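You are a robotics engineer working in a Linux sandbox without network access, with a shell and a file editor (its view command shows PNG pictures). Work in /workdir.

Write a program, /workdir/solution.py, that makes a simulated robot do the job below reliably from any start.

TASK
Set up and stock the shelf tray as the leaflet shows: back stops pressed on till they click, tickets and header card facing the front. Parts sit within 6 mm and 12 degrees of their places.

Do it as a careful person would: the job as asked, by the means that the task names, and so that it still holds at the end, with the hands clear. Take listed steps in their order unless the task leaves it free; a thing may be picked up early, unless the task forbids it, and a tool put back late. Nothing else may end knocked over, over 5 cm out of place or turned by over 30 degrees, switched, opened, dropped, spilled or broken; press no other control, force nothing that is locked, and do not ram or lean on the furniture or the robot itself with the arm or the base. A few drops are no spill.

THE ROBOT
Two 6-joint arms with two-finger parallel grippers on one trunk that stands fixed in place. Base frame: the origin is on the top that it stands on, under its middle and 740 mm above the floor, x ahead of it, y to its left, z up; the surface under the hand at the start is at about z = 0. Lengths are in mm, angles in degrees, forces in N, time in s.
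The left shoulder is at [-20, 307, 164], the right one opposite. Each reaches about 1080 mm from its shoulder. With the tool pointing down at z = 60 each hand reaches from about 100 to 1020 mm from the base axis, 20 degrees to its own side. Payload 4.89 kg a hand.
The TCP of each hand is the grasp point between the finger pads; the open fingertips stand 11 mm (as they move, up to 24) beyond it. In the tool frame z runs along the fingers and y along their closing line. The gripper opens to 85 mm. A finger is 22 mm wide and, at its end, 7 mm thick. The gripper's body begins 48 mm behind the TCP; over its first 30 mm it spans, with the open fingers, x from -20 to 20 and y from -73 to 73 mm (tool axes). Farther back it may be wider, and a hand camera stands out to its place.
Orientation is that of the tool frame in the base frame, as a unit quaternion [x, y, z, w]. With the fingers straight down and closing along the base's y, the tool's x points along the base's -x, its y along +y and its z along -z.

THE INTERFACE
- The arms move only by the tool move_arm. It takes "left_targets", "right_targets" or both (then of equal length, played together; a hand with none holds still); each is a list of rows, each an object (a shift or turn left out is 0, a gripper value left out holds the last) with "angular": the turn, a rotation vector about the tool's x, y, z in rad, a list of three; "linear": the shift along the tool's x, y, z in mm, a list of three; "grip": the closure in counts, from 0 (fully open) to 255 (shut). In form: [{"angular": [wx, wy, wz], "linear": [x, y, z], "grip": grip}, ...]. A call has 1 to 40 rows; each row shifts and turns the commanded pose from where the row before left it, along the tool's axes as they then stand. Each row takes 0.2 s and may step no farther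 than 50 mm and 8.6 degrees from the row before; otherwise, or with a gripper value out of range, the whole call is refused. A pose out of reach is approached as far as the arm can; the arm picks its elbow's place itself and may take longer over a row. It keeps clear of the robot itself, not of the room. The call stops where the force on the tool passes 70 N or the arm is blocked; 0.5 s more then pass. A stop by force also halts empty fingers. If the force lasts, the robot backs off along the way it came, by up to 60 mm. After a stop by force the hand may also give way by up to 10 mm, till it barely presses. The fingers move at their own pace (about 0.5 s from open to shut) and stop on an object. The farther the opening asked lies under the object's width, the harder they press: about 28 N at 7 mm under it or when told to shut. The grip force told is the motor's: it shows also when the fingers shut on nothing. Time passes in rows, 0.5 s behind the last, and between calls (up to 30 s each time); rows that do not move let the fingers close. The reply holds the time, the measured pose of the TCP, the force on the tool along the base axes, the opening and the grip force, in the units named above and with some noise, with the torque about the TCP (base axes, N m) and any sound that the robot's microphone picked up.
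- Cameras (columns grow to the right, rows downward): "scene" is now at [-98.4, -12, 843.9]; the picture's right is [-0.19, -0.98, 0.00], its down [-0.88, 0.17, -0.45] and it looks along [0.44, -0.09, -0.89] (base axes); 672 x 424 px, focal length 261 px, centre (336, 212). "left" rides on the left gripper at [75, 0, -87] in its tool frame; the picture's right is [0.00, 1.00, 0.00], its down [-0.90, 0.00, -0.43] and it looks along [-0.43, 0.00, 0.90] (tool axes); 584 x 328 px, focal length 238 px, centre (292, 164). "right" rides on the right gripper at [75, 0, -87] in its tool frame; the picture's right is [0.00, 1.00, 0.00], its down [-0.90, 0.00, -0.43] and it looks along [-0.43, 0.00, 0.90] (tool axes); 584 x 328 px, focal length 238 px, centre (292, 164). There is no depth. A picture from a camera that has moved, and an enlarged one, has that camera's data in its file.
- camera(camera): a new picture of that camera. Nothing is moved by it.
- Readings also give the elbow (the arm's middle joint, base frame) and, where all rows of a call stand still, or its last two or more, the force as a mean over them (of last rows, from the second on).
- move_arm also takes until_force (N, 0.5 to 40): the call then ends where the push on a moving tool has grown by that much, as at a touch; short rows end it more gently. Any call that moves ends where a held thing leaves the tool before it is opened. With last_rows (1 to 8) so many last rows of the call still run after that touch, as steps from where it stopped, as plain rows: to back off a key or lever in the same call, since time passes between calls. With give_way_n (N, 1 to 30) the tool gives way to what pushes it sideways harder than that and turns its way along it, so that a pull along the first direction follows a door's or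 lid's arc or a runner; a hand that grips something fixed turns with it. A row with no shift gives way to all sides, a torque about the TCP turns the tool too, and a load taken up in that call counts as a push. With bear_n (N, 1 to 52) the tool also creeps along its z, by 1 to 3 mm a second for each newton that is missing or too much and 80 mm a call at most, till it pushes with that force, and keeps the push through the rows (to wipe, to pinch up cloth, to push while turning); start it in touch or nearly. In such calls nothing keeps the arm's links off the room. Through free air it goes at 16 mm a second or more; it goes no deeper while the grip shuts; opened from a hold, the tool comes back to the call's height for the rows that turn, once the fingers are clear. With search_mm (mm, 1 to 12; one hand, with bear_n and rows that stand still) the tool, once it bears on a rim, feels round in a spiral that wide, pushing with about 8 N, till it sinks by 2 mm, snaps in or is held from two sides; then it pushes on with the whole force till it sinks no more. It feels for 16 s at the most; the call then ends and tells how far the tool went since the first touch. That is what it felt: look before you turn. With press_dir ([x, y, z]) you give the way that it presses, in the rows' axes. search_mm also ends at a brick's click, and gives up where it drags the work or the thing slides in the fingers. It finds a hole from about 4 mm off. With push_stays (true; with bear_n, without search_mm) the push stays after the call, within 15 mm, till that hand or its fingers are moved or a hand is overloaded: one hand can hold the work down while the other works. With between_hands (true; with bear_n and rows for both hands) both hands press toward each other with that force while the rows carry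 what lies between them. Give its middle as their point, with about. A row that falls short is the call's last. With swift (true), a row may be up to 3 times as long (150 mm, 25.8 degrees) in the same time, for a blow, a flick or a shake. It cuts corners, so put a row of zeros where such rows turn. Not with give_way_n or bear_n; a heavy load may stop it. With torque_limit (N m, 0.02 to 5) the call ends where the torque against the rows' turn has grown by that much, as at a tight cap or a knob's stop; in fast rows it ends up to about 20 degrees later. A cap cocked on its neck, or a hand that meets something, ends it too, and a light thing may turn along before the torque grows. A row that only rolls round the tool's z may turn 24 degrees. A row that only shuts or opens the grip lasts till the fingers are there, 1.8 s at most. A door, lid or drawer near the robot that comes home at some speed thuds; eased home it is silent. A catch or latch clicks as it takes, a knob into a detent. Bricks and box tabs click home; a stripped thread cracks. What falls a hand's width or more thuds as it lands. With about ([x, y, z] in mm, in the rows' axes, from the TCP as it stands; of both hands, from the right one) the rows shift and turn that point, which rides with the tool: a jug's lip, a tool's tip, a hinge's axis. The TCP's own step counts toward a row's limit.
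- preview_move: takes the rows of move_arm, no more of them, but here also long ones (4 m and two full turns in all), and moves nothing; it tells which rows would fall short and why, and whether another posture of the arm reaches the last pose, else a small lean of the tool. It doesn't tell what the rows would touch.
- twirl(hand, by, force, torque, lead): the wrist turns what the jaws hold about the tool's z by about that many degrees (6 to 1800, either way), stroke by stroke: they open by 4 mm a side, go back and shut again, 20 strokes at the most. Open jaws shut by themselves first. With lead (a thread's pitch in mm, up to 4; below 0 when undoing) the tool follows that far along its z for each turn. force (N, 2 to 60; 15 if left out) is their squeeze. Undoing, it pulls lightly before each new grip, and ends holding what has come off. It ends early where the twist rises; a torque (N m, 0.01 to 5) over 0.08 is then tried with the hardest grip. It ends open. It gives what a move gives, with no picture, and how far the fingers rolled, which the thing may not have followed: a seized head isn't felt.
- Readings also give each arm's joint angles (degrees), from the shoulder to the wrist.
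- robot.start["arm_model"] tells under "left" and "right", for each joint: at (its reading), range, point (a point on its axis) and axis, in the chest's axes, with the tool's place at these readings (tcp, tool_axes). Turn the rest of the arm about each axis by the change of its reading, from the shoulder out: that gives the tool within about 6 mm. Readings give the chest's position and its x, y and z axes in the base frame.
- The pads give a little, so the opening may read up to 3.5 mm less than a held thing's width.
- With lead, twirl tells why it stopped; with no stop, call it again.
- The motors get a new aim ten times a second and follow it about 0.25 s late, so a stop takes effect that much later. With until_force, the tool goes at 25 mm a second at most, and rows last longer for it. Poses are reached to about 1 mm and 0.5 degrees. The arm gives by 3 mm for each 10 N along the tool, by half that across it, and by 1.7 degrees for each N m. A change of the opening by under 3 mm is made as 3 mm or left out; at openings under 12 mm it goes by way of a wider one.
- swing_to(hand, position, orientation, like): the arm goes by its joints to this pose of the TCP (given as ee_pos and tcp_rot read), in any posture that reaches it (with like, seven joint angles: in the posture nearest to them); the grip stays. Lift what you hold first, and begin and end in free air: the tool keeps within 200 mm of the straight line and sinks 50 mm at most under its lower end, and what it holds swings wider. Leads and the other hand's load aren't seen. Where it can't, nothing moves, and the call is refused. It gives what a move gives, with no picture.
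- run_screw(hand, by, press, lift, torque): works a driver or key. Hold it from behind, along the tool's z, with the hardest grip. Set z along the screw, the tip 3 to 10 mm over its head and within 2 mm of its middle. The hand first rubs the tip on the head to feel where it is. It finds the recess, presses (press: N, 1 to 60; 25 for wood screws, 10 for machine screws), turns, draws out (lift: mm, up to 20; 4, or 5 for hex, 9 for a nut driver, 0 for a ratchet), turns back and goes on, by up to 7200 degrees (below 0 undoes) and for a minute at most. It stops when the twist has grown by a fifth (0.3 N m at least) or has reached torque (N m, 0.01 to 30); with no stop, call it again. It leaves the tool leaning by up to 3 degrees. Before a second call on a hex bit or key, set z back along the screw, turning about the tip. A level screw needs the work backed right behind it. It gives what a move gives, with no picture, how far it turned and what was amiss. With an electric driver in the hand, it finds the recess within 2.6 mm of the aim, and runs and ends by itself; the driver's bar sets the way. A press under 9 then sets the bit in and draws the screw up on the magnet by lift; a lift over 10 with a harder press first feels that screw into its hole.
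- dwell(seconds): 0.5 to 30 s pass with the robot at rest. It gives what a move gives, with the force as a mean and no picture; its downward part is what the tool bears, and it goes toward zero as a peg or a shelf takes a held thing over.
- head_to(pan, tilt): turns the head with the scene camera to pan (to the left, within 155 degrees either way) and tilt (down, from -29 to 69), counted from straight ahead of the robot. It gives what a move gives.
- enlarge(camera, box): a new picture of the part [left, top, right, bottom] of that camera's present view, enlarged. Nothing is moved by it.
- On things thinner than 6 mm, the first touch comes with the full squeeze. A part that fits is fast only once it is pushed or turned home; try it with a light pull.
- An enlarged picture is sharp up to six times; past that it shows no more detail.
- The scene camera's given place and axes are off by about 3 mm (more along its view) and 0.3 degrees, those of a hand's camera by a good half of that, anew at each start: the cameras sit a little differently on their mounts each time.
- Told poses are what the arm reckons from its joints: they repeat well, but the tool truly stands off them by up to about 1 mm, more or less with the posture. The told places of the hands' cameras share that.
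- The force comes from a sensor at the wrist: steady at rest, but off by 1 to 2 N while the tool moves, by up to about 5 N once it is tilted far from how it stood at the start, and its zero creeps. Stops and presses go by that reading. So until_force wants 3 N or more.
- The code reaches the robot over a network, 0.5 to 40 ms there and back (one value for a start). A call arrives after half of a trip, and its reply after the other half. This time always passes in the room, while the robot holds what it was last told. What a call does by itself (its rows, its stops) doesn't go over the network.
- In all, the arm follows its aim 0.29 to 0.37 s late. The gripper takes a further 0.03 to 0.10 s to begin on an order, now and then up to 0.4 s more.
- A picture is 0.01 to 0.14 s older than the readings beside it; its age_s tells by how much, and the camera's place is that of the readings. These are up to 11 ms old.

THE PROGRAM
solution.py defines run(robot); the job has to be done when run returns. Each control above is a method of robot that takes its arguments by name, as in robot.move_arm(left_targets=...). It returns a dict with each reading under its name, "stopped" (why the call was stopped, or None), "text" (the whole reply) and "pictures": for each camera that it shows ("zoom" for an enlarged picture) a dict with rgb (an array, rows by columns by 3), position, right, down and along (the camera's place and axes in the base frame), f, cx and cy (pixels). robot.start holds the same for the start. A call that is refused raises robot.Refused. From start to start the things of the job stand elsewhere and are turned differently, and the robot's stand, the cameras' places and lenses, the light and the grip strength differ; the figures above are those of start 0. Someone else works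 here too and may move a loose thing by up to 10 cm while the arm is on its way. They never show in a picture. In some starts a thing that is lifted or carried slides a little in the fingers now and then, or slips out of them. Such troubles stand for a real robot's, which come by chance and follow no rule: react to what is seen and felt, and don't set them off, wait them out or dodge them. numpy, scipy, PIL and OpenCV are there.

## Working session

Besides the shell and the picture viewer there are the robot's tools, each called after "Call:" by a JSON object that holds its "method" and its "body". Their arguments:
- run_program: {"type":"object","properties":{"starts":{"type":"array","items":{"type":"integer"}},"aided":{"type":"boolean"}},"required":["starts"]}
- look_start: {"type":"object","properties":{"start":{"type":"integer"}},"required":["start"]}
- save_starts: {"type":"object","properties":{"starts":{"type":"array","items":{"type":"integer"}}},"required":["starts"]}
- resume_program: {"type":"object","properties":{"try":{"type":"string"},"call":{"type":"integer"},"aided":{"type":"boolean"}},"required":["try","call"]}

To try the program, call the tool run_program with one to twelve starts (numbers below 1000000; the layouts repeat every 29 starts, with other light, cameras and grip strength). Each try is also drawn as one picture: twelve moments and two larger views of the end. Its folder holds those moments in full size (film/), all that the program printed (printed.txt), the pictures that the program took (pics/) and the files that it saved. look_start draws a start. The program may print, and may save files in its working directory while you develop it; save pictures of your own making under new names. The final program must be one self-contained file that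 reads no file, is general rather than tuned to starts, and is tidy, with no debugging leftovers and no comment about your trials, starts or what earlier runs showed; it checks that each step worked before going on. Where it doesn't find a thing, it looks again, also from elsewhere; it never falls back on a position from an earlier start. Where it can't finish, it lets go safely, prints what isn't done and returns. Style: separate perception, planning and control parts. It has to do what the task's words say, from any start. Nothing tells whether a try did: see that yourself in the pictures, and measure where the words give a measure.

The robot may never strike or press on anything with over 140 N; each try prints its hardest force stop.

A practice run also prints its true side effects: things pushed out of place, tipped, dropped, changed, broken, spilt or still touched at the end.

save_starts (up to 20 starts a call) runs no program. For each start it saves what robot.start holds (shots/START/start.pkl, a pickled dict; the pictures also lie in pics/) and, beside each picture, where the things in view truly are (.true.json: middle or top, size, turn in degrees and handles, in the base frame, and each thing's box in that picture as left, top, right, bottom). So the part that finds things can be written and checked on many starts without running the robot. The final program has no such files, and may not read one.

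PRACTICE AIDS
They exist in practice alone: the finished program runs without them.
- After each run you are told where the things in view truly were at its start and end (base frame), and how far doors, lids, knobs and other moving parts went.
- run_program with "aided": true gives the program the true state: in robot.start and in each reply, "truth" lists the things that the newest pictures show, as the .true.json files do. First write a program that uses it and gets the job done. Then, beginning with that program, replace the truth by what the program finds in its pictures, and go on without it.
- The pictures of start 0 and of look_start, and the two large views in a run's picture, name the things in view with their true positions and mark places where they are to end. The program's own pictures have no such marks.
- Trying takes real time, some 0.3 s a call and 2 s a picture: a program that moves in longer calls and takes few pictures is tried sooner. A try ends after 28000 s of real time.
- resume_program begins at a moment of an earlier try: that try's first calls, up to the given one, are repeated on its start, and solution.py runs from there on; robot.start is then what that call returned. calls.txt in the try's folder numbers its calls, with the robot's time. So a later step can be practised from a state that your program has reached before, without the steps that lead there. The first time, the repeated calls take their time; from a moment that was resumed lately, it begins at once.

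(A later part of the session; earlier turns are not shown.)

Call:
{"method": "run_program", "body": {"starts": [2,3,5,8,10,12,17,26], "aided": true}}

```text
start 2: the program ran to its end; ended at 557 s after 263 calls; force stops 0; side effects: none; picture: runs/014_start2/film.png
truly, at the start (base frame, mm): shelf tray plate middle [328.0, -50.0, 18.0], turned -90.0 degrees; lane divider middle [366.0, 167.0, 36.0], turned 5.0 degrees; lane divider middle [363.0, 200.0, 36.0], turned 5.0 degrees; lane divider middle [360.0, 234.0, 36.0], turned 5.0 degrees; lane divider middle [357.0, 268.0, 36.0], turned 5.0 degrees; front fence middle [488.0, -91.0, 26.0], turned -90.0 degrees; header card middle [471.0, -409.0, 73.0], turned -93.0 degrees; cotton swab carton middle [383.0, -408.0, 44.0], turned -27.0 degrees; green price ticket middle [243.0, -283.0, 24.0], turned -107.0 degrees; fabric plaster carton middle [383.0, -252.0, 44.0], turned 46.0 degrees; back stop middle [243.0, 326.0, 36.0], turned -63.0 degrees; back stop middle [234.0, 259.0, 36.0], turned -104.0 degrees; back stop middle [416.0, 347.0, 36.0], turned -80.0 degrees; shelf tray leaflet middle [645.0, 15.0, 133.0], turned -95.0 degrees; card holder middle [471.0, -409.0, 20.0], turned -93.0 degrees; fence holder middle [488.0, -91.0, 10.0], turned -90.0 degrees
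truly, at the end (base frame, mm): shelf tray plate middle [328.0, -50.0, 18.0], turned -90.0 degrees; lane divider middle [337.0, -161.0, 40.0], turned 0.0 degrees; lane divider middle [338.0, -87.0, 46.0], turned 0.0 degrees; lane divider middle [338.0, -13.0, 46.0], turned 0.0 degrees; lane divider middle [337.0, 61.0, 45.0], turned 0.0 degrees; front fence middle [267.0, -50.0, 30.0], turned -90.0 degrees; header card middle [411.0, -50.0, 77.0], turned -90.0 degrees; mini liner carton middle [295.0, 24.0, 56.0], turned 90.0 degrees; purple price ticket middle [347.0, 179.0, 22.0], turned -175.0 degrees; cotton swab carton middle [295.0, -50.0, 56.0], turned 90.0 degrees; green price ticket middle [242.0, -50.0, 28.0], turned -90.0 degrees; fabric plaster carton middle [295.0, -124.0, 56.0], turned 90.0 degrees; red price ticket middle [242.0, -124.0, 28.0], turned -90.0 degrees; back stop middle [328.0, -124.0, 49.0], turned -90.0 degrees; back stop middle [328.0, -50.0, 49.0], turned -90.0 degrees; back stop middle [373.0, 26.0, 31.0], turned -88.0 degrees
.3, 0.7] T[0.01, 0.13, 0.0] g49.9  
#241 t508 l follow<go<rise<pick [222.1, -355.2, 74.4] F[0.9, -0.4, -0.7] T[0.06, 0.14, -0.01] g49.9  
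#243 t512 l follow<travel<put [242.5, -123.7, 113.6] F[1.0, -0.5, 0.1] T[0.07, 0.14, 0.01] g49.9  
   in hand: off by [ 0.3 -0.6 -0. ] tilt 0 yaw -90.0 -90 
#245 t515 l descend<put [243.3, -124.1, 63.3] F[1.2, -0.6, 0.3] T[0.08, 0.17, 0.02] g49.9  
#246 t519 l descend<put [242.6, -124.3, 48.5] F[1.0, -0.9, 1.0] T[0.06, 0.14, 0.0] g49.9 stopped in row 14 (left hand): the force on the tool changed by as much as was asked; the commanded pose now lies on the row's line, as far along as the tool got stopped in row 14 (left hand): the force on the tool changed by as much as was asked; the commanded pose now lies on the row's line, as far along as the tool got
   short of the seat by -0.1
#247 t520 l set_gap<put [242.6, -124.3, 48.4] F[1.1, -0.6, 0.3] T[0.08, 0.17, -0.01] g55.8  
#248 t522 l follow<go<rise<put [242.8, -123.7, 128.3] F[0.5, -0.7, -0.9] T[0.11, 0.09, 0.0] g55.8  
== CARRY teal header card right cost 0.7 from [ 471. -409.   73.] to [412.5 -49.9  77. ] -90 0
#250 t530 l follow<travel<pick [7.4, 99.7, 686.0] F[1.3, -0.8, -0.4] T[0.13, 0.19, -0.01] g55.8  
#251 t534 r follow<travel<pick [469.8, -409.4, 224.1] F[-0.1, -0.5, 0.9] T[0.05, -0.03, 0.03] g16.4  
#253 t539 r descend<pick [470.5, -408.7, 134.7] F[-0.6, -1.0, 0.4] T[0.14, -0.09, 0.03] g16.4  
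#254 t540 r set_gap<pick [470.5, -408.7, 134.7] F[-0.5, -0.5, 0.4] T[0.06, -0.04, 0.01] g3.9  
#255 t542 r follow<go<rise<pick [470.4, -408.5, 164.4] F[0.1, -0.4, 0.4] T[0.03, 0.02, 0.01] g3.9  
#257 t546 r follow<travel<put [412.3, -49.9, 199.2] F[-1.0, -0.5, 0.3] T[0.04, -0.16, 0.01] g3.9  
   in hand: off by [-0.3 -1.2  0.5] tilt 0 yaw -90.0 -90 
#259 t548 r descend<put [412.1, -49.8, 168.6] F[0.2, 0.0, 0.3] T[-0.03, 0.02, 0.01] g3.9  
#260 t554 r descend<put [411.8, -49.1, 138.8] F[0.0, -0.8, 0.7] T[0.16, -0.01, 0.02] g3.9 stopped in row 24 (right hand): the force on the tool changed by as much as was asked; the commanded pose now lies on the row's line, as far along as the tool got stopped in row 24 (right hand): the force on the tool changed by as much as was asked; the commanded pose now lies on the row's line, as far along as the tool got
   short of the seat by 0.1
#261 t555 r set_gap<put [411.9, -49.2, 138.8] F[-0.3, -0.5, 0.9] T[0.06, -0.05, 0.03] g14.0  
#262 t557 r follow<go<rise<put [411.9, -49.7, 218.4] F[0.2, -0.1, -0.1] T[0.02, 0.01, 0.0] g14.0  



END

start 3: the program ran to its end; ended at 165 s after 77 calls; force stops 0; side effects: none; picture: runs/014_start3/film.png
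truly, at the start (base frame, mm): shelf tray plate middle [257.0, -105.0, 18.0], turned -49.0 degrees; lane divider middle [301.0, 105.0, 36.0], turned -1.0 degrees; lane divider middle [302.0, 139.0, 36.0], turned -1.0 degrees; lane divider middle [302.0, 173.0, 36.0], turned -1.0 degrees; lane divider middle [302.0, 207.0, 36.0], turned -1.0 degrees; front fence middle [482.0, -55.0, 26.0], turned -101.0 degrees; header card middle [525.0, -422.0, 73.0], turned -99.0 degrees; mini liner carton middle [187.0, -494.0, 44.0], turned -66.0 degrees; purple price ticket middle [266.0, -508.0, 24.0], turned -94.0 degrees; cotton swab carton middle [391.0, -554.0, 44.0], turned -155.0 degrees; green price ticket middle [277.0, -358.0, 24.0], turned -94.0 degrees; fabric plaster carton middle [170.0, -321.0, 44.0], turned -147.0 degrees; red price ticket middle [272.0, -433.0, 24.0], turned -94.0 degrees; back stop middle [95.0, 148.0, 8.0], turned -164.0 degrees; back stop middle [422.0, 179.0, 36.0], turned -103.0 degrees; back stop middle [418.0, 284.0, 36.0], turned -71.0 degrees
truly, at the end (base frame, mm): shelf tray plate middle [257.0, -105.0, 18.0], turned -49.0 degrees; lane divider middle [301.0, 105.0, 36.0], turned -1.0 degrees; lane divider middle [302.0, 139.0, 36.0], turned -1.0 degrees; lane divider middle [302.0, 173.0, 36.0], turned -1.0 degrees; lane divider middle [302.0, 207.0, 36.0], turned -1.0 degrees; front fence middle [482.0, -55.0, 26.0], turned -101.0 degrees; header card middle [525.0, -422.0, 73.0], turned -99.0 degrees; mini liner carton middle [187.0, -494.0, 44.0], turned -66.0 degrees; purple price ticket middle [266.0, -508.0, 24.0], turned -94.0 degrees; cotton swab carton middle [391.0, -554.0, 44.0], turned -155.0 degrees; green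 price ticket middle [277.0, -358.0, 24.0], turned -94.0 degrees; fabric plaster carton middle [205.0, -345.0, 44.0], turned -132.0 degrees; red price ticket middle [272.0, -433.0, 24.0], turned -94.0 degrees; back stop middle [95.0, 148.0, 8.0], turned -164.0 degrees; back stop middle [257.0, -105.0, 48.0], turned -49.0 degrees; back stop middle [208.0, -49.0, 48.0], turned -49.0 degrees
-2.9, 611.1] F[0.9, 0.4, 0.1] T[-0.06, 0.12, 0.01] g14.1  
SETBACK the left arm didn't get through: it fell short
#76 t164 r set_gap<recover [249.3, -156.3, 686.2] F[0.5, 0.5, 0.1] T[-0.05, 0.09, -0.01] g55.9  
#77 t165 r follow<go<rise<recover [248.9, -156.3, 715.4] F[0.0, 0.1, 0.3] T[-0.01, 0.02, -0.01] g55.9  



END
Traceback (most recent call last):
  File "solution.py", line 1154, in fill
    self.pick(carry)
    ~~~~~~~~~^^^^^^^
  File "solution.py", line 1279, in w
    print('== CARRY',c.part.name,c.side,'cost %.1f'%c.cost,'from',c.part.pose[:3,3].round(),'to',c.spot.pose[:3,3].round(1),round(heading(c.spot.pose)),c.spot.place); _pick(job,c)
                                                                                                                                                                       ~~~~~^^^^^^^
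  File "solution.py", line 1111, in pick
    self.travel(carry.side, shift(z=90) @ carry.pick.tool, carry.pick.rests, grasp.opening)
    ~~~~~~~~~~~^^^^^^^^^^^^^^^^^^^^^^^^^^^^^^^^^^^^^^^^^^^^^^^^^^^^^^^^^^^^^^^^^^^^^^^^^^^^
  File "solution.py", line 1078, in travel
    idle.follow(aside)
    ~~~~~~~~~~~^^^^^^^
  File "solution.py", line 994, in follow
    raise Setback(f"the {self.side} arm didn't get through: {stopped or 'it fell short'}")
<run_path>.Setback: the left arm didn't get through: it fell short

During handling of the above exception, another exception occurred:

Traceback (most recent call last):
  File "solution.py", line 1207, in run
    try: job.run()
         ~~~~~~~^^
  File "solution.py", line 1283, in wrun
    try: _run(job)
         ~~~~^^^^^
  File "solution.py", line 1167, in run
    self.fill(kind, index)
    ~~~~~~~~~^^^^^^^^^^^^^
  File "solution.py", line 1157, in fill
    self.recover(carry, setback)
    ~~~~~~~~~~~~^^^^^^^^^^^^^^^^
  File "solution.py", line 1269, in recover
    job.held=None; arm.set_gap(carry.grasp.opening); arm.rise(60); job.cameras.take(carry.side); t=nearest(job,part)
                                                     ~~~~~~~~^^^^
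  File "solution.py", line 1000, in rise
    self.go(shift(z=by) @ self.aim, step)
    ~~~~~~~^^^^^^^^^^^^^^^^^^^^^^^^^^^^^^
  File "solution.py", line 997, in go
    self.follow([[self.aim, tool]], step=step)
    ~~~~~~~~~~~^^^^^^^^^^^^^^^^^^^^^^^^^^^^^^^
  File "solution.py", line 994, in follow
    raise Setback(f"the {self.side} arm didn't get through: {stopped or 'it fell short'}")
<run_path>.Setback: the right arm didn't get through: it fell short

start 5: the program ran to its end; ended at 618 s after 304 calls; force stops 0; side effects: st pack1 broken; picture: runs/014_start5/film.png
truly, at the start (base frame, mm): shelf tray plate middle [284.0, 66.0, 18.0], turned 174.0 degrees; lane divider middle [244.0, 267.0, 36.0], turned 26.0 degrees; lane divider middle [229.0, 297.0, 36.0], turned 26.0 degrees; lane divider middle [214.0, 328.0, 36.0], turned 26.0 degrees; lane divider middle [199.0, 358.0, 36.0], turned 26.0 degrees; front fence middle [488.0, 151.0, 26.0], turned -93.0 degrees; header card middle [622.0, -156.0, 73.0], turned -101.0 degrees; mini liner carton middle [508.0, -195.0, 44.0], turned 134.0 degrees; purple price ticket middle [144.0, -254.0, 24.0], turned -74.0 degrees; cotton swab carton middle [307.0, -347.0, 44.0], turned -87.0 degrees; green price ticket middle [104.0, -109.0, 24.0], turned -74.0 degrees; fabric plaster carton middle [373.0, -117.0, 44.0], turned -141.0 degrees; red price ticket middle [124.0, -182.0, 24.0], turned -74.0 degrees; back stop middle [356.0, 390.0, 36.0], turned -68.0 degrees; back stop middle [554.0, 488.0, 8.0], turned 149.0 degrees; shelf tray leaflet middle [670.0, 203.0, 133.0], turned -93.0 degrees
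truly, at the end (base frame, mm): shelf tray plate middle [284.0, 66.0, 18.0], turned 174.0 degrees; lane divider middle [394.0, 46.0, 40.0], turned 84.0 degrees; lane divider middle [320.0, 54.0, 40.0], turned 84.0 degrees; lane divider middle [247.0, 63.0, 40.0], turned 84.0 degrees; lane divider middle [173.0, 71.0, 40.0], turned -96.0 degrees; front fence middle [290.0, 128.0, 30.0], turned -6.0 degrees; header card middle [275.0, -16.0, 77.0], turned 174.0 degrees; mini liner carton middle [361.0, 92.0, 56.0], turned 173.0 degrees; purple price ticket middle [366.0, 144.0, 28.0], turned 174.0 degrees; cotton swab carton middle [307.0, -347.0, 44.0], turned -87.0 degrees; green price ticket middle [293.0, 152.0, 28.0], turned 173.0 degrees; fabric plaster carton middle [214.0, 109.0, 56.0], turned 174.0 degrees; red price ticket middle [220.0, 160.0, 28.0], turned 174.0 degrees; back stop middle [210.0, 74.0, 48.0], turned -6.0 degrees; back stop middle [357.0, 58.0, 48.0], turned -6.0 degrees; back stop middle [284.0, 66.0, 48.0], turned 174.0 degrees
] F[0.2, 0.3, 0.6] T[-0.05, 0.09, -0.01] g62.3  
#282 t572 r set_gap<pick [124.6, -181.0, 44.4] F[0.2, 0.3, 1.0] T[-0.05, 0.09, -0.01] g50.0  
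#283 t574 r follow<go<rise<pick [124.4, -181.3, 73.6] F[0.4, -0.1, -0.1] T[0.0, 0.08, -0.04] g50.0  
#285 t581 r follow<travel<put [219.9, 160.2, 115.8] F[0.1, -0.1, 0.6] T[-0.01, 0.03, -0.02] g50.0  
   in hand: off by [ 0.3 -0.8 -0.6] tilt 1 yaw 173.0 174 
#287 t584 r descend<put [220.8, 159.0, 62.8] F[0.3, 0.4, 0.5] T[-0.05, 0.06, 0.01] g50.0  
#288 t586 r descend<put [220.2, 158.9, 53.4] F[-0.1, 0.3, 1.3] T[-0.02, 0.1, 0.01] g50.0 stopped in row 11 (right hand): the force on the tool changed by as much as was asked; the commanded pose now lies on the row's line, as far along as the tool got stopped in row 11 (right hand): the force on the tool changed by as much as was asked; the commanded pose now lies on the row's line, as far along as the tool got
   short of the seat by 5.0
#289 t588 r set_gap<put [221.1, 158.2, 53.5] F[0.6, 0.4, 0.2] T[-0.03, 0.11, 0.01] g55.7  
#290 t590 r follow<go<rise<put [220.9, 158.2, 133.3] F[0.2, 0.6, 0.1] T[-0.09, 0.07, -0.03] g55.7  
== CARRY teal header card right cost 0.9 from [ 622. -156.   73.] to [275.5 -16.8  77. ] 174 0
#292 t594 r follow<travel<pick [622.5, -155.9, 224.0] F[0.2, 0.2, 0.4] T[-0.05, 0.06, -0.02] g16.7  
#294 t598 r descend<pick [622.5, -155.4, 133.9] F[0.3, 0.1, 0.5] T[-0.03, 0.08, 0.01] g16.7  
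#295 t600 r set_gap<pick [622.5, -155.4, 133.8] F[0.3, 0.2, 0.6] T[-0.04, 0.05, 0.0] g4.0  
#296 t602 r follow<go<rise<pick [622.2, -155.7, 163.6] F[0.2, 0.2, -0.6] T[-0.06, 0.05, -0.01] g4.0  
#298 t607 r follow<travel<put [275.7, -17.1, 193.3] F[0.2, 0.1, -0.4] T[-0.03, 0.04, -0.01] g4.0  
   in hand: off by [-0.  -0.1  0.5] tilt 0 yaw 174.0 174 
#300 t609 r descend<put [277.0, -17.0, 167.8] F[0.2, 0.3, -0.1] T[-0.07, 0.03, 0.0] g4.0  
#301 t614 r descend<put [275.5, -17.1, 138.0] F[0.1, 0.5, 1.0] T[-0.1, -0.06, 0.0] g4.0 stopped in row 24 (right hand): the force on the tool changed by as much as was asked; the commanded pose now lies on the row's line, as far along as the tool got stopped in row 24 (right hand): the force on the tool changed by as much as was asked; the commanded pose now lies on the row's line, as far along as the tool got
   short of the seat by 0.2
#302 t616 r set_gap<put [276.4, -17.1, 138.0] F[0.1, 0.5, 0.3] T[-0.08, 0.02, -0.02] g14.1  
#303 t618 r follow<go<rise<put [275.9, -17.5, 218.3] F[0.3, 0.6, 0.0] T[-0.1, 0.05, -0.03] g14.1  



END

start 8: the program ran to its end; ended at 548 s after 261 calls; force stops 0; side effects: none; picture: runs/014_start8/film.png
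truly, at the start (base frame, mm): shelf tray plate middle [267.0, 193.0, 18.0], turned -30.0 degrees; lane divider middle [418.0, 403.0, 36.0], turned 2.0 degrees; lane divider middle [416.0, 437.0, 36.0], turned 2.0 degrees; lane divider middle [415.0, 471.0, 36.0], turned 2.0 degrees; lane divider middle [413.0, 505.0, 36.0], turned 2.0 degrees; front fence middle [477.0, 164.0, 26.0], turned -86.0 degrees; header card middle [477.0, -136.0, 73.0], turned -80.0 degrees; mini liner carton middle [56.0, 104.0, 44.0], turned 90.0 degrees; purple price ticket middle [276.0, -171.0, 24.0], turned -76.0 degrees; cotton swab carton middle [102.0, -140.0, 44.0], turned 100.0 degrees; green price ticket middle [241.0, -25.0, 24.0], turned -76.0 degrees; fabric plaster carton middle [364.0, -28.0, 44.0], turned 17.0 degrees; red price ticket middle [259.0, -98.0, 24.0], turned -76.0 degrees; back stop middle [192.0, 551.0, 8.0], turned 29.0 degrees; back stop middle [306.0, 569.0, 36.0], turned -55.0 degrees; back stop middle [399.0, 601.0, 36.0], turned -64.0 degrees
truly, at the end (base frame, mm): shelf tray plate middle [267.0, 193.0, 18.0], turned -30.0 degrees; lane divider middle [175.0, 255.0, 40.0], turned 60.0 degrees; lane divider middle [239.0, 219.0, 40.0], turned 60.0 degrees; lane divider middle [303.0, 182.0, 40.0], turned 59.0 degrees; lane divider middle [367.0, 144.0, 40.0], turned 60.0 degrees; front fence middle [417.0, 156.0, 11.0], turned -105.0 degrees; header card middle [309.0, 265.0, 77.0], turned -30.0 degrees; mini liner carton middle [188.0, 201.0, 56.0], turned 150.0 degrees; purple price ticket middle [160.0, 156.0, 28.0], turned -30.0 degrees; cotton swab carton middle [251.0, 164.0, 56.0], turned 149.0 degrees; green price ticket middle [224.0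, 119.0, 28.0], turned -30.0 degrees; fabric plaster carton middle [315.0, 127.0, 56.0], turned -31.0 degrees; red price ticket middle [288.0, 82.0, 28.0], turned -30.0 degrees; back stop middle [331.0, 156.0, 48.0], turned 149.0 degrees; back stop middle [203.0, 231.0, 48.0], turned -31.0 degrees; back stop middle [267.0, 193.0, 48.0], turned -30.0 degrees
 F[-0.5, 0.0, 1.6] T[0.02, -0.06, 0.01] g50.0  
#239 t503 r follow<go<rise<pick [259.3, -97.6, 73.9] F[-0.4, 0.0, 0.1] T[-0.01, -0.03, -0.02] g50.0  
#241 t506 r follow<travel<put [288.1, 81.3, 113.8] F[-0.5, 0.0, 0.9] T[0.02, -0.07, 0.0] g50.0  
   in hand: off by [ 0.6 -0.1 -0.7] tilt 0 yaw -31.0 -30 
#243 t509 r descend<put [287.5, 82.3, 62.2] F[-0.8, 0.1, 0.6] T[-0.02, -0.09, 0.01] g50.0  
#244 t512 r descend<put [288.0, 82.6, 48.6] F[0.1, -0.5, 0.7] T[0.1, 0.02, 0.0] g50.0 stopped in row 12 (right hand): the force on the tool changed by as much as was asked; the commanded pose now lies on the row's line, as far along as the tool got stopped in row 12 (right hand): the force on the tool changed by as much as was asked; the commanded pose now lies on the row's line, as far along as the tool got
   short of the seat by 0.1
#245 t513 r set_gap<put [288.0, 82.6, 48.5] F[-0.2, -0.3, 0.3] T[0.06, 0.0, 0.0] g56.0  
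#246 t515 r follow<go<rise<put [287.8, 82.2, 128.2] F[-0.7, 0.1, -0.1] T[0.0, -0.07, -0.02] g56.0  
== CARRY teal header card left cost 0.7 from [ 477. -136.   73.] to [309.1 265.2  77. ] -30 0
#248 t521 r follow<travel<pick [249.8, -156.9, 686.0] F[-0.6, -0.1, 0.5] T[0.01, -0.08, 0.0] g56.0  
#249 t525 l follow<travel<pick [476.0, -137.5, 224.2] F[0.3, -0.1, -0.2] T[0.02, 0.07, 0.02] g16.8  
#251 t530 l descend<pick [476.9, -136.6, 135.5] F[-0.2, 0.5, 0.5] T[-0.08, -0.03, 0.02] g16.8  
#252 t531 l set_gap<pick [476.9, -136.6, 135.6] F[-0.1, 0.4, 0.7] T[-0.04, 0.01, 0.05] g4.1  
#253 t532 l follow<go<rise<pick [476.5, -136.5, 165.5] F[0.3, 0.0, -0.7] T[0.01, 0.03, 0.01] g4.1  
#255 t537 l follow<travel<put [309.6, 265.4, 192.9] F[0.3, 0.2, -0.1] T[-0.03, 0.03, 0.02] g4.1  
   in hand: off by [ 0.8 -0.4 -0.7] tilt 0 yaw -31.0 -30 
#257 t539 l descend<put [309.3, 264.2, 169.0] F[0.2, 0.1, -0.4] T[-0.03, 0.02, 0.02] g4.1  
#258 t545 l descend<put [310.0, 264.5, 139.2] F[0.3, 0.0, 1.1] T[0.02, 0.13, 0.07] g4.1 stopped in row 24 (left hand): the force on the tool changed by as much as was asked; the commanded pose now lies on the row's line, as far along as the tool got stopped in row 24 (left hand): the force on the tool changed by as much as was asked; the commanded pose now lies on the row's line, as far along as the tool got
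   short of the seat by -0.4
#259 t546 l set_gap<put [310.0, 264.5, 139.1] F[0.2, 0.2, 0.6] T[-0.03, 0.03, 0.02] g14.0  
#260 t548 l follow<go<rise<put [309.2, 264.6, 218.8] F[0.3, 0.3, -0.4] T[-0.03, 0.04, 0.01] g14.0  



END

start 10: the program ran to its end; ended at 407 s after 188 calls; force stops 0; side effects: none; picture: runs/014_start10/film.png
truly, at the start (base frame, mm): shelf tray plate middle [240.0, 16.0, 18.0], turned -3.0 degrees; lane divider middle [178.0, 183.0, 36.0], turned 21.0 degrees; lane divider middle [166.0, 215.0, 36.0], turned 21.0 degrees; lane divider middle [154.0, 247.0, 36.0], turned 21.0 degrees; lane divider middle [141.0, 278.0, 36.0], turned 21.0 degrees; front fence middle [434.0, -10.0, 26.0], turned -88.0 degrees; header card middle [435.0, -275.0, 73.0], turned -79.0 degrees; mini liner carton middle [28.0, -113.0, 44.0], turned -98.0 degrees; cotton swab carton middle [-3.0, -235.0, 44.0], turned -178.0 degrees; green price ticket middle [240.0, -193.0, 24.0], turned -102.0 degrees; fabric plaster carton middle [318.0, -264.0, 44.0], turned 23.0 degrees; red price ticket middle [224.0, -266.0, 24.0], turned -102.0 degrees; back stop middle [219.0, 386.0, 8.0], turned -179.0 degrees; back stop middle [391.0, 271.0, 8.0], turned 175.0 degrees; back stop middle [417.0, 365.0, 8.0], turned 169.0 degrees; ticket card box middle [673.0, -600.0, 38.0], turned -86.0 degrees
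truly, at the end (base frame, mm): shelf tray plate middle [240.0, 16.0, 18.0], turned -3.0 degrees; lane divider middle [203.0, 26.0, 45.0], turned 87.0 degrees; lane divider middle [129.0, 30.0, 40.0], turned -93.0 degrees; lane divider middle [159.0, 256.0, 36.0], turned 23.0 degrees; lane divider middle [145.0, 286.0, 36.0], turned 23.0 degrees; front fence middle [434.0, -10.0, 26.0], turned -88.0 degrees; header card middle [435.0, -275.0, 73.0], turned -79.0 degrees; mini liner carton middle [28.0, -113.0, 44.0], turned -98.0 degrees; purple price ticket middle [208.0, -340.0, 24.0], turned -102.0 degrees; cotton swab carton middle [-37.0, -236.0, 44.0], turned 180.0 degrees; green price ticket middle [240.0, -193.0, 24.0], turned -102.0 degrees; fabric plaster carton middle [318.0, -264.0, 44.0], turned 23.0 degrees; red price ticket middle [224.0, -266.0, 24.0], turned -102.0 degrees; back stop middle [314.0, 12.0, 48.0], turned 177.0 degrees; back stop middle [240.0, 16.0, 48.0], turned 177.0 degrees; back stop middle [166.0, 20.0, 48.0], turned 177.0 degrees
4. 247.  36.] to [277.   22.4  39.5] 87 2
#181 t399 l follow<travel<pick [249.9, 156.2, 686.4] F[0.4, -0.2, 0.0] T[0.05, 0.06, -0.01] g14.1  
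#182 t404 r follow<travel<pick [175.0, 255.0, 154.9] F[-0.4, -0.4, 0.2] T[0.04, -0.08, 0.0] g16.8  
SETBACK MOVED [154.  247.   35.5] {'name': 'lane divider', 'centre': [159.0, 256.0, 36.0], 'size': [120.0, 4.0, 55.0], 'yaw': 23.0, 'tilt': 0, 'foot_top_z': [8.0, 63.0]}
#185 t405 r set_gap<recover [175.1, 255.0, 155.1] F[-0.1, -0.2, 0.1] T[0.01, -0.03, 0.0] g16.8  
#186 t407 r follow<go<rise<recover [175.1, 254.7, 215.3] F[-0.4, -0.5, -0.2] T[0.08, -0.09, -0.01] g16.8  
TRUTH {'name': 'lane divider', 'centre': [159.0, 256.0, 36.0], 'size': [120.0, 4.0, 55.0], 'yaw': 23.0, 'tilt': 0, 'foot_top_z': [8.0, 63.0]}



END
Traceback (most recent call last):
  File "solution.py", line 1154, in fill
    self.pick(carry)
    ~~~~~~~~~^^^^^^^
  File "solution.py", line 1279, in w
    print('== CARRY',c.part.name,c.side,'cost %.1f'%c.cost,'from',c.part.pose[:3,3].round(),'to',c.spot.pose[:3,3].round(1),round(heading(c.spot.pose)),c.spot.place); _pick(job,c)
                                                                                                                                                                       ~~~~~^^^^^^^
  File "solution.py", line 1112, in pick
    self.find_part(carry)
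    ~~~~~~~~~~~~~~^^^^^^^
  File "solution.py", line 1252, in find_part
    if t is None or np.linalg.norm(part.pose[:3,3]-t['centre'])>6: raise Setback(f'MOVED {part.pose[:3,3]} {t}')
                                                                   ^^^^^^^^^^^^^^^^^^^^^^^^^^^^^^^^^^^^^^^^^^^^^
<run_path>.Setback: MOVED [154.  247.   35.5] {'name': 'lane divider', 'centre': [159.0, 256.0, 36.0], 'size': [120.0, 4.0, 55.0], 'yaw': 23.0, 'tilt': 0, 'foot_top_z': [8.0, 63.0]}

During handling of the above exception, another exception occurred:

Traceback (most recent call last):
  File "solution.py", line 1207, in run
    try: job.run()
         ~~~~~~~^^
  File "solution.py", line 1283, in wrun
    try: _run(job)
         ~~~~^^^^^
  File "solution.py", line 1167, in run
    self.fill(kind, index)
    ~~~~~~~~~^^^^^^^^^^^^^
  File "solution.py", line 1157, in fill
    self.recover(carry, setback)
    ~~~~~~~~~~~~^^^^^^^^^^^^^^^^
  File "solution.py", line 1275, in recover
    elif part.holder and moved>6: raise RuntimeError('holder moved')
                                  ^^^^^^^^^^^^^^^^^^^^^^^^^^^^^^^^^^
RuntimeError: holder moved

start 12: the program ran to its end; ended at 382 s after 187 calls; force stops 0; side effects: none; picture: runs/014_start12/film.png
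truly, at the start (base frame, mm): shelf tray plate middle [250.0, -204.0, 18.0], turned 118.0 degrees; lane divider middle [278.0, 18.0, 36.0], turned 6.0 degrees; lane divider middle [275.0, 52.0, 36.0], turned 6.0 degrees; lane divider middle [271.0, 85.0, 36.0], turned 6.0 degrees; lane divider middle [267.0, 119.0, 36.0], turned 6.0 degrees; front fence middle [457.0, -279.0, 26.0], turned -94.0 degrees; header card middle [571.0, -476.0, 73.0], turned -109.0 degrees; mini liner carton middle [421.0, -560.0, 44.0], turned -180.0 degrees; purple price ticket middle [278.0, -587.0, 24.0], turned -91.0 degrees; cotton swab carton middle [405.0, -653.0, 44.0], turned -131.0 degrees; fabric plaster carton middle [117.0, -601.0, 44.0], turned 125.0 degrees; red price ticket middle [279.0, -512.0, 24.0], turned -91.0 degrees; back stop middle [147.0, 71.0, 36.0], turned -130.0 degrees; back stop middle [259.0, 211.0, 36.0], turned -121.0 degrees; back stop middle [440.0, 125.0, 36.0], turned -45.0 degrees; shelf tray leaflet middle [659.0, -123.0, 133.0], turned -92.0 degrees
truly, at the end (base frame, mm): shelf tray plate middle [250.0, -204.0, 18.0], turned 119.0 degrees; lane divider middle [295.0, -306.0, 40.0], turned 28.0 degrees; lane divider middle [260.0, -241.0, 40.0], turned 28.0 degrees; lane divider middle [225.0, -175.0, 40.0], turned 28.0 degrees; lane divider middle [190.0, -110.0, 40.0], turned 28.0 degrees; front fence middle [305.0, -175.0, 30.0], turned -62.0 degrees; header card middle [571.0, -476.0, 73.0], turned -109.0 degrees; mini liner carton middle [315.0, -254.0, 56.0], turned 118.0 degrees; purple price ticket middle [278.0, -587.0, 24.0], turned -91.0 degrees; cotton swab carton middle [280.0, -189.0, 56.0], turned -62.0 degrees; green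 price ticket middle [281.0, -437.0, 24.0], turned -91.0 degrees; fabric plaster carton middle [117.0, -601.0, 44.0], turned 125.0 degrees; red price ticket middle [279.0, -512.0, 24.0], turned -91.0 degrees; back stop middle [215.0, -139.0, 48.0], turned -62.0 degrees; back stop middle [250.0, -204.0, 48.0], turned -62.0 degrees; back stop middle [285.0, -269.0, 48.0], turned -62.0 degrees
: 59 N
#183 t379 r descend<pick [116.9, -601.5, 116.7] F[-1.0, 0.1, 0.4] T[-0.02, -0.18, -0.01] g70.3  hardest press of base, trunk or arm so far: 59 N
#184 t380 r set_gap<pick [116.9, -601.5, 116.6] F[-0.8, 0.2, 0.4] T[-0.03, -0.14, -0.02] g45.6  hardest press of base, trunk or arm so far: 59 N
SETBACK the fingers didn't get hold of the red carton
#186 t381 r set_gap<recover [116.9, -601.5, 116.6] F[-0.7, 0.0, 0.6] T[-0.02, -0.13, -0.02] g70.3  hardest press of base, trunk or arm so far: 59 N
#187 t382 r follow<go<rise<recover [117.4, -600.9, 176.3] F[0.4, 0.1, -0.1] T[-0.01, 0.02, -0.02] g70.3  hardest press of base, trunk or arm so far: 59 N



END
Traceback (most recent call last):
  File "solution.py", line 1154, in fill
    self.pick(carry)
    ~~~~~~~~~^^^^^^^
  File "solution.py", line 1279, in w
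    print('== CARRY',c.part.name,c.side,'cost %.1f'%c.cost,'from',c.part.pose[:3,3].round(),'to',c.spot.pose[:3,3].round(1),round(heading(c.spot.pose)),c.spot.place); _pick(job,c)
                                                                                                                                                                       ~~~~~^^^^^^^
  File "solution.py", line 1117, in pick
    raise Setback(f"the fingers didn't get hold of the {part.name}")
<run_path>.Setback: the fingers didn't get hold of the red carton

During handling of the above exception, another exception occurred:

Traceback (most recent call last):
  File "solution.py", line 1207, in run
    try: job.run()
         ~~~~~~~^^
  File "solution.py", line 1283, in wrun
    try: _run(job)
         ~~~~^^^^^
  File "solution.py", line 1167, in run
    self.fill(kind, index)
    ~~~~~~~~~^^^^^^^^^^^^^
  File "solution.py", line 1157, in fill
    self.recover(carry, setback)
    ~~~~~~~~~~~~^^^^^^^^^^^^^^^^
  File "solution.py", line 1269, in recover
    job.held=None; arm.set_gap(carry.grasp.opening); arm.rise(60); job.cameras.take(carry.side); t=nearest(job,part)
                                                     ~~~~~~~~^^^^
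  File "solution.py", line 1000, in rise
    self.go(shift(z=by) @ self.aim, step)
    ~~~~~~~^^^^^^^^^^^^^^^^^^^^^^^^^^^^^^
  File "solution.py", line 997, in go
    self.follow([[self.aim, tool]], step=step)
    ~~~~~~~~~~~^^^^^^^^^^^^^^^^^^^^^^^^^^^^^^^
  File "solution.py", line 994, in follow
    raise Setback(f"the {self.side} arm didn't get through: {stopped or 'it fell short'}")
<run_path>.Setback: the right arm didn't get through: it fell short

start 17: the program ran to its end; ended at 633 s after 299 calls; force stops 0; side effects: none; picture: runs/014_start17/film.png
truly, at the start (base frame, mm): shelf tray plate middle [309.0, -28.0, 18.0], turned 92.0 degrees; lane divider middle [395.0, 181.0, 36.0], turned -17.0 degrees; lane divider middle [405.0, 213.0, 36.0], turned -17.0 degrees; lane divider middle [415.0, 246.0, 36.0], turned -17.0 degrees; lane divider middle [425.0, 278.0, 36.0], turned -17.0 degrees; front fence middle [473.0, -6.0, 26.0], turned -99.0 degrees; header card middle [539.0, -287.0, 73.0], turned -120.0 degrees; purple price ticket middle [269.0, -374.0, 24.0], turned -91.0 degrees; cotton swab carton middle [401.0, -451.0, 44.0], turned 99.0 degrees; green price ticket middle [272.0, -225.0, 24.0], turned -91.0 degrees; fabric plaster carton middle [342.0, -277.0, 44.0], turned -171.0 degrees; red price ticket middle [270.0, -299.0, 24.0], turned -91.0 degrees; back stop middle [229.0, 411.0, 8.0], turned -131.0 degrees; back stop middle [194.0, 323.0, 36.0], turned -117.0 degrees; back stop middle [453.0, 416.0, 36.0], turned -50.0 degrees; shelf tray leaflet middle [667.0, 74.0, 133.0], turned -95.0 degrees
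truly, at the end (base frame, mm): shelf tray plate middle [309.0, -28.0, 18.0], turned 92.0 degrees; lane divider middle [304.0, -139.0, 40.0], turned 1.0 degrees; lane divider middle [302.0, -66.0, 40.0], turned 2.0 degrees; lane divider middle [300.0, 8.0, 40.0], turned 2.0 degrees; lane divider middle [298.0, 83.0, 40.0], turned 2.0 degrees; front fence middle [372.0, -26.0, 30.0], turned -88.0 degrees; header card middle [226.0, -31.0, 77.0], turned 92.0 degrees; mini liner carton middle [346.0, -102.0, 56.0], turned -88.0 degrees; purple price ticket middle [398.0, -100.0, 28.0], turned 92.0 degrees; cotton swab carton middle [344.0, -27.0, 56.0], turned 92.0 degrees; green price ticket middle [395.0, -25.0, 28.0], turned 92.0 degrees; fabric plaster carton middle [340.0, 46.0, 56.0], turned -88.0 degrees; red price ticket middle [393.0, 48.0, 28.0], turned 92.0 degrees; back stop middle [307.0, 46.0, 48.0], turned -88.0 degrees; back stop middle [309.0, -28.0, 48.0], turned -88.0 degrees; back stop middle [311.0, -102.0, 48.0], turned -88.0 degrees
-300.1, 74.9] F[0.6, -1.0, -0.3] T[0.13, 0.09, 0.0] g49.9  
#278 t588 r follow<travel<put [394.2, 47.7, 113.8] F[1.1, -0.7, 1.4] T[0.08, 0.16, 0.03] g49.9  
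   in hand: off by [-0.4 -0.5  2.4] tilt 0 yaw 91.0 91 SLID
#280 t591 r descend<put [394.4, 47.9, 65.5] F[1.3, -0.5, 0.5] T[0.05, 0.18, 0.04] g49.9  
#281 t594 r descend<put [393.1, 47.8, 57.3] F[1.5, 0.4, 1.1] T[-0.02, 0.26, 0.03] g49.9 stopped in row 9 (right hand): the force on the tool changed by as much as was asked; the commanded pose now lies on the row's line, as far along as the tool got stopped in row 9 (right hand): the force on the tool changed by as much as was asked; the commanded pose now lies on the row's line, as far along as the tool got
   short of the seat by 5.5
#282 t595 r set_gap<put [394.0, 47.8, 57.3] F[1.4, 0.5, 1.0] T[-0.09, 0.21, 0.03] g56.0  
#283 t597 r follow<go<rise<put [393.7, 47.4, 137.5] F[0.5, -1.1, 0.7] T[0.13, 0.07, 0.01] g56.0  
== CARRY teal header card right cost 1.5 from [ 539. -287.   73.] to [225.9 -30.7  77. ] 92 0
#285 t606 r follow<travel<pick [536.1, -248.3, 215.4] F[1.0, -0.9, 0.3] T[0.14, 0.15, 0.01] g56.0  
#286 t608 r follow<travel<pick [538.7, -287.9, 224.3] F[1.2, -0.4, 0.2] T[0.03, 0.15, 0.01] g16.8  
#288 t612 r descend<pick [539.2, -286.6, 135.0] F[0.7, -0.1, 0.9] T[0.01, 0.11, 0.03] g16.8  
#289 t613 r set_gap<pick [539.2, -286.6, 135.1] F[0.6, -0.7, 1.2] T[0.07, 0.09, 0.02] g4.0  
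#290 t615 r follow<go<rise<pick [538.6, -286.6, 165.1] F[1.0, -0.1, 0.0] T[0.01, 0.15, 0.01] g4.0  
#292 t624 r follow<travel<put [226.6, -30.1, 228.9] F[1.2, -0.6, 0.1] T[0.06, 0.15, 0.0] g4.0  
#293 t625 r follow<travel<put [226.4, -30.2, 198.7] F[1.5, -1.0, 0.0] T[0.12, 0.19, 0.03] g4.0  
   in hand: off by [-0.4  0.3  4.6] tilt 0 yaw 91.0 92 SLID
#295 t627 r descend<put [226.4, -30.9, 174.1] F[0.8, -0.8, 0.4] T[0.1, 0.09, -0.01] g4.0  
#296 t630 r descend<put [226.5, -31.8, 163.9] F[0.4, -0.3, 1.2] T[0.0, 0.07, 0.04] g4.0 stopped in row 11 (right hand): the force on the tool changed by as much as was asked; the commanded pose now lies on the row's line, as far along as the tool got stopped in row 11 (right hand): the force on the tool changed by as much as was asked; the commanded pose now lies on the row's line, as far along as the tool got
   short of the seat by 20.2
#297 t630 r set_gap<put [226.4, -31.7, 163.8] F[0.8, -0.1, 1.0] T[0.02, 0.09, 0.02] g14.1  
#298 t633 r follow<go<rise<put [226.5, -31.7, 244.1] F[0.9, 0.2, 0.8] T[-0.02, 0.12, 0.0] g14.1  



END

start 26: the program ran to its end; ended at 675 s after 314 calls; force stops 0; side effects: none; picture: runs/014_start26/film.png
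truly, at the start (base frame, mm): shelf tray plate middle [222.0, 199.0, 18.0], turned 147.0 degrees; lane divider middle [313.0, 399.0, 36.0], turned 0.0 degrees; lane divider middle [313.0, 433.0, 36.0], turned 0.0 degrees; lane divider middle [313.0, 467.0, 36.0], turned 0.0 degrees; lane divider middle [313.0, 501.0, 36.0], turned 0.0 degrees; front fence middle [458.0, 188.0, 26.0], turned -90.0 degrees; header card middle [528.0, -74.0, 73.0], turned -88.0 degrees; mini liner carton middle [192.0, -180.0, 44.0], turned -133.0 degrees; purple price ticket middle [278.0, -203.0, 24.0], turned -94.0 degrees; cotton swab carton middle [431.0, -90.0, 44.0], turned -111.0 degrees; green price ticket middle [289.0, -53.0, 24.0], turned -94.0 degrees; fabric plaster carton middle [104.0, -8.0, 44.0], turned 128.0 degrees; red price ticket middle [284.0, -128.0, 24.0], turned -94.0 degrees; back stop middle [304.0, 633.0, 36.0], turned -110.0 degrees; back stop middle [466.0, 515.0, 8.0], turned -70.0 degrees; card holder middle [528.0, -74.0, 20.0], turned -88.0 degrees
truly, at the end (base frame, mm): shelf tray plate middle [222.0, 199.0, 18.0], turned 147.0 degrees; lane divider middle [311.0, 132.0, 40.0], turned 57.0 degrees; lane divider middle [249.0, 172.0, 40.0], turned 57.0 degrees; lane divider middle [186.0, 212.0, 40.0], turned 57.0 degrees; lane divider middle [123.0, 250.0, 46.0], turned -123.0 degrees; front fence middle [256.0, 251.0, 30.0], turned -33.0 degrees; header card middle [177.0, 129.0, 77.0], turned 147.0 degrees; mini liner carton middle [303.0, 187.0, 56.0], turned 147.0 degrees; purple price ticket middle [331.0, 230.0, 28.0], turned 147.0 degrees; cotton swab carton middle [240.0, 226.0, 56.0], turned -33.0 degrees; green price ticket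 middle [268.0, 271.0, 28.0], turned 147.0 degrees; fabric plaster carton middle [179.0, 267.0, 56.0], turned 147.0 degrees; red price ticket middle [207.0, 311.0, 28.0], turned 147.0 degrees; back stop middle [222.0, 199.0, 48.0], turned 147.0 degrees; back stop middle [284.0, 159.0, 48.0], turned 147.0 degrees; back stop middle [160.0, 239.0, 48.0], turned 147.0 degrees
0.04, -0.17, 0.01] g50.0  
#292 t629 r follow<go<rise<pick [284.3, -128.1, 73.7] F[-0.8, 0.1, -0.4] T[-0.01, -0.13, 0.0] g50.0  
#294 t632 l follow<travel<put [249.4, 156.6, 686.2] F[-0.9, -0.5, 0.4] T[0.09, -0.13, -0.03] g56.0  
#295 t638 r follow<travel<put [204.8, 310.9, 112.8] F[-0.8, -0.1, 0.4] T[0.02, -0.12, 0.03] g50.0  
   in hand: off by [-1.  -0.5 -0.7] tilt 0 yaw 147.0 147 
#297 t641 r descend<put [205.7, 310.0, 61.8] F[-1.1, 0.2, -0.2] T[-0.03, -0.17, 0.01] g50.0  
#298 t643 r descend<put [205.4, 309.9, 52.9] F[-1.6, -0.5, 0.3] T[-0.07, -0.16, 0.04] g50.0 stopped in row 10 (right hand): the force on the tool changed by as much as was asked; the commanded pose now lies on the row's line, as far along as the tool got stopped in row 10 (right hand): the force on the tool changed by as much as was asked; the commanded pose now lies on the row's line, as far along as the tool got
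   short of the seat by 4.4
#299 t644 r set_gap<put [206.3, 310.4, 54.0] F[-0.9, 0.1, 0.5] T[-0.03, -0.13, 0.0] g56.0  
#300 t647 r follow<go<rise<put [205.6, 310.1, 133.2] F[-0.9, 0.0, -0.2] T[0.0, -0.13, -0.01] g56.0  
== CARRY teal header card right cost 1.2 from [528. -74.  73.] to [176.5 128.   77. ] 147 0
#302 t651 r follow<travel<pick [529.0, -72.9, 225.5] F[-0.9, 0.6, -0.1] T[-0.09, -0.12, 0.02] g16.7  
#304 t656 r descend<pick [528.5, -73.5, 133.9] F[-1.3, 0.1, 0.2] T[-0.01, -0.2, 0.0] g16.7  
#305 t656 r set_gap<pick [528.5, -73.5, 133.9] F[-1.5, 0.1, 0.8] T[-0.01, -0.17, 0.01] g4.0  
#306 t658 r follow<go<rise<pick [528.3, -73.6, 163.7] F[-0.5, 0.1, -0.2] T[-0.01, -0.08, 0.01] g4.0  
#308 t665 r follow<travel<put [176.2, 127.7, 197.3] F[-0.7, -0.1, 0.7] T[0.02, -0.11, 0.03] g4.0  
   in hand: off by [-1.   0.4  0.4] tilt 0 yaw 147.0 147 
#310 t667 r descend<put [176.5, 126.9, 167.2] F[-0.4, -0.7, 0.1] T[0.11, -0.07, 0.03] g4.0  
#311 t672 r descend<put [176.1, 127.8, 138.0] F[-0.6, 1.3, 1.5] T[0.02, 0.0, -0.05] g4.0 stopped in row 24 (right hand): the force on the tool changed by as much as was asked; the commanded pose now lies on the row's line, as far along as the tool got stopped in row 24 (right hand): the force on the tool changed by as much as was asked; the commanded pose now lies on the row's line, as far along as the tool got
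   short of the seat by 0.1
#312 t673 r set_gap<put [176.3, 126.9, 137.8] F[-0.8, -0.4, 0.6] T[0.07, -0.12, 0.02] g14.0  
#313 t675 r follow<go<rise<put [176.7, 127.0, 217.9] F[-0.5, 0.1, -0.1] T[-0.03, -0.09, 0.01] g14.0  



END
```

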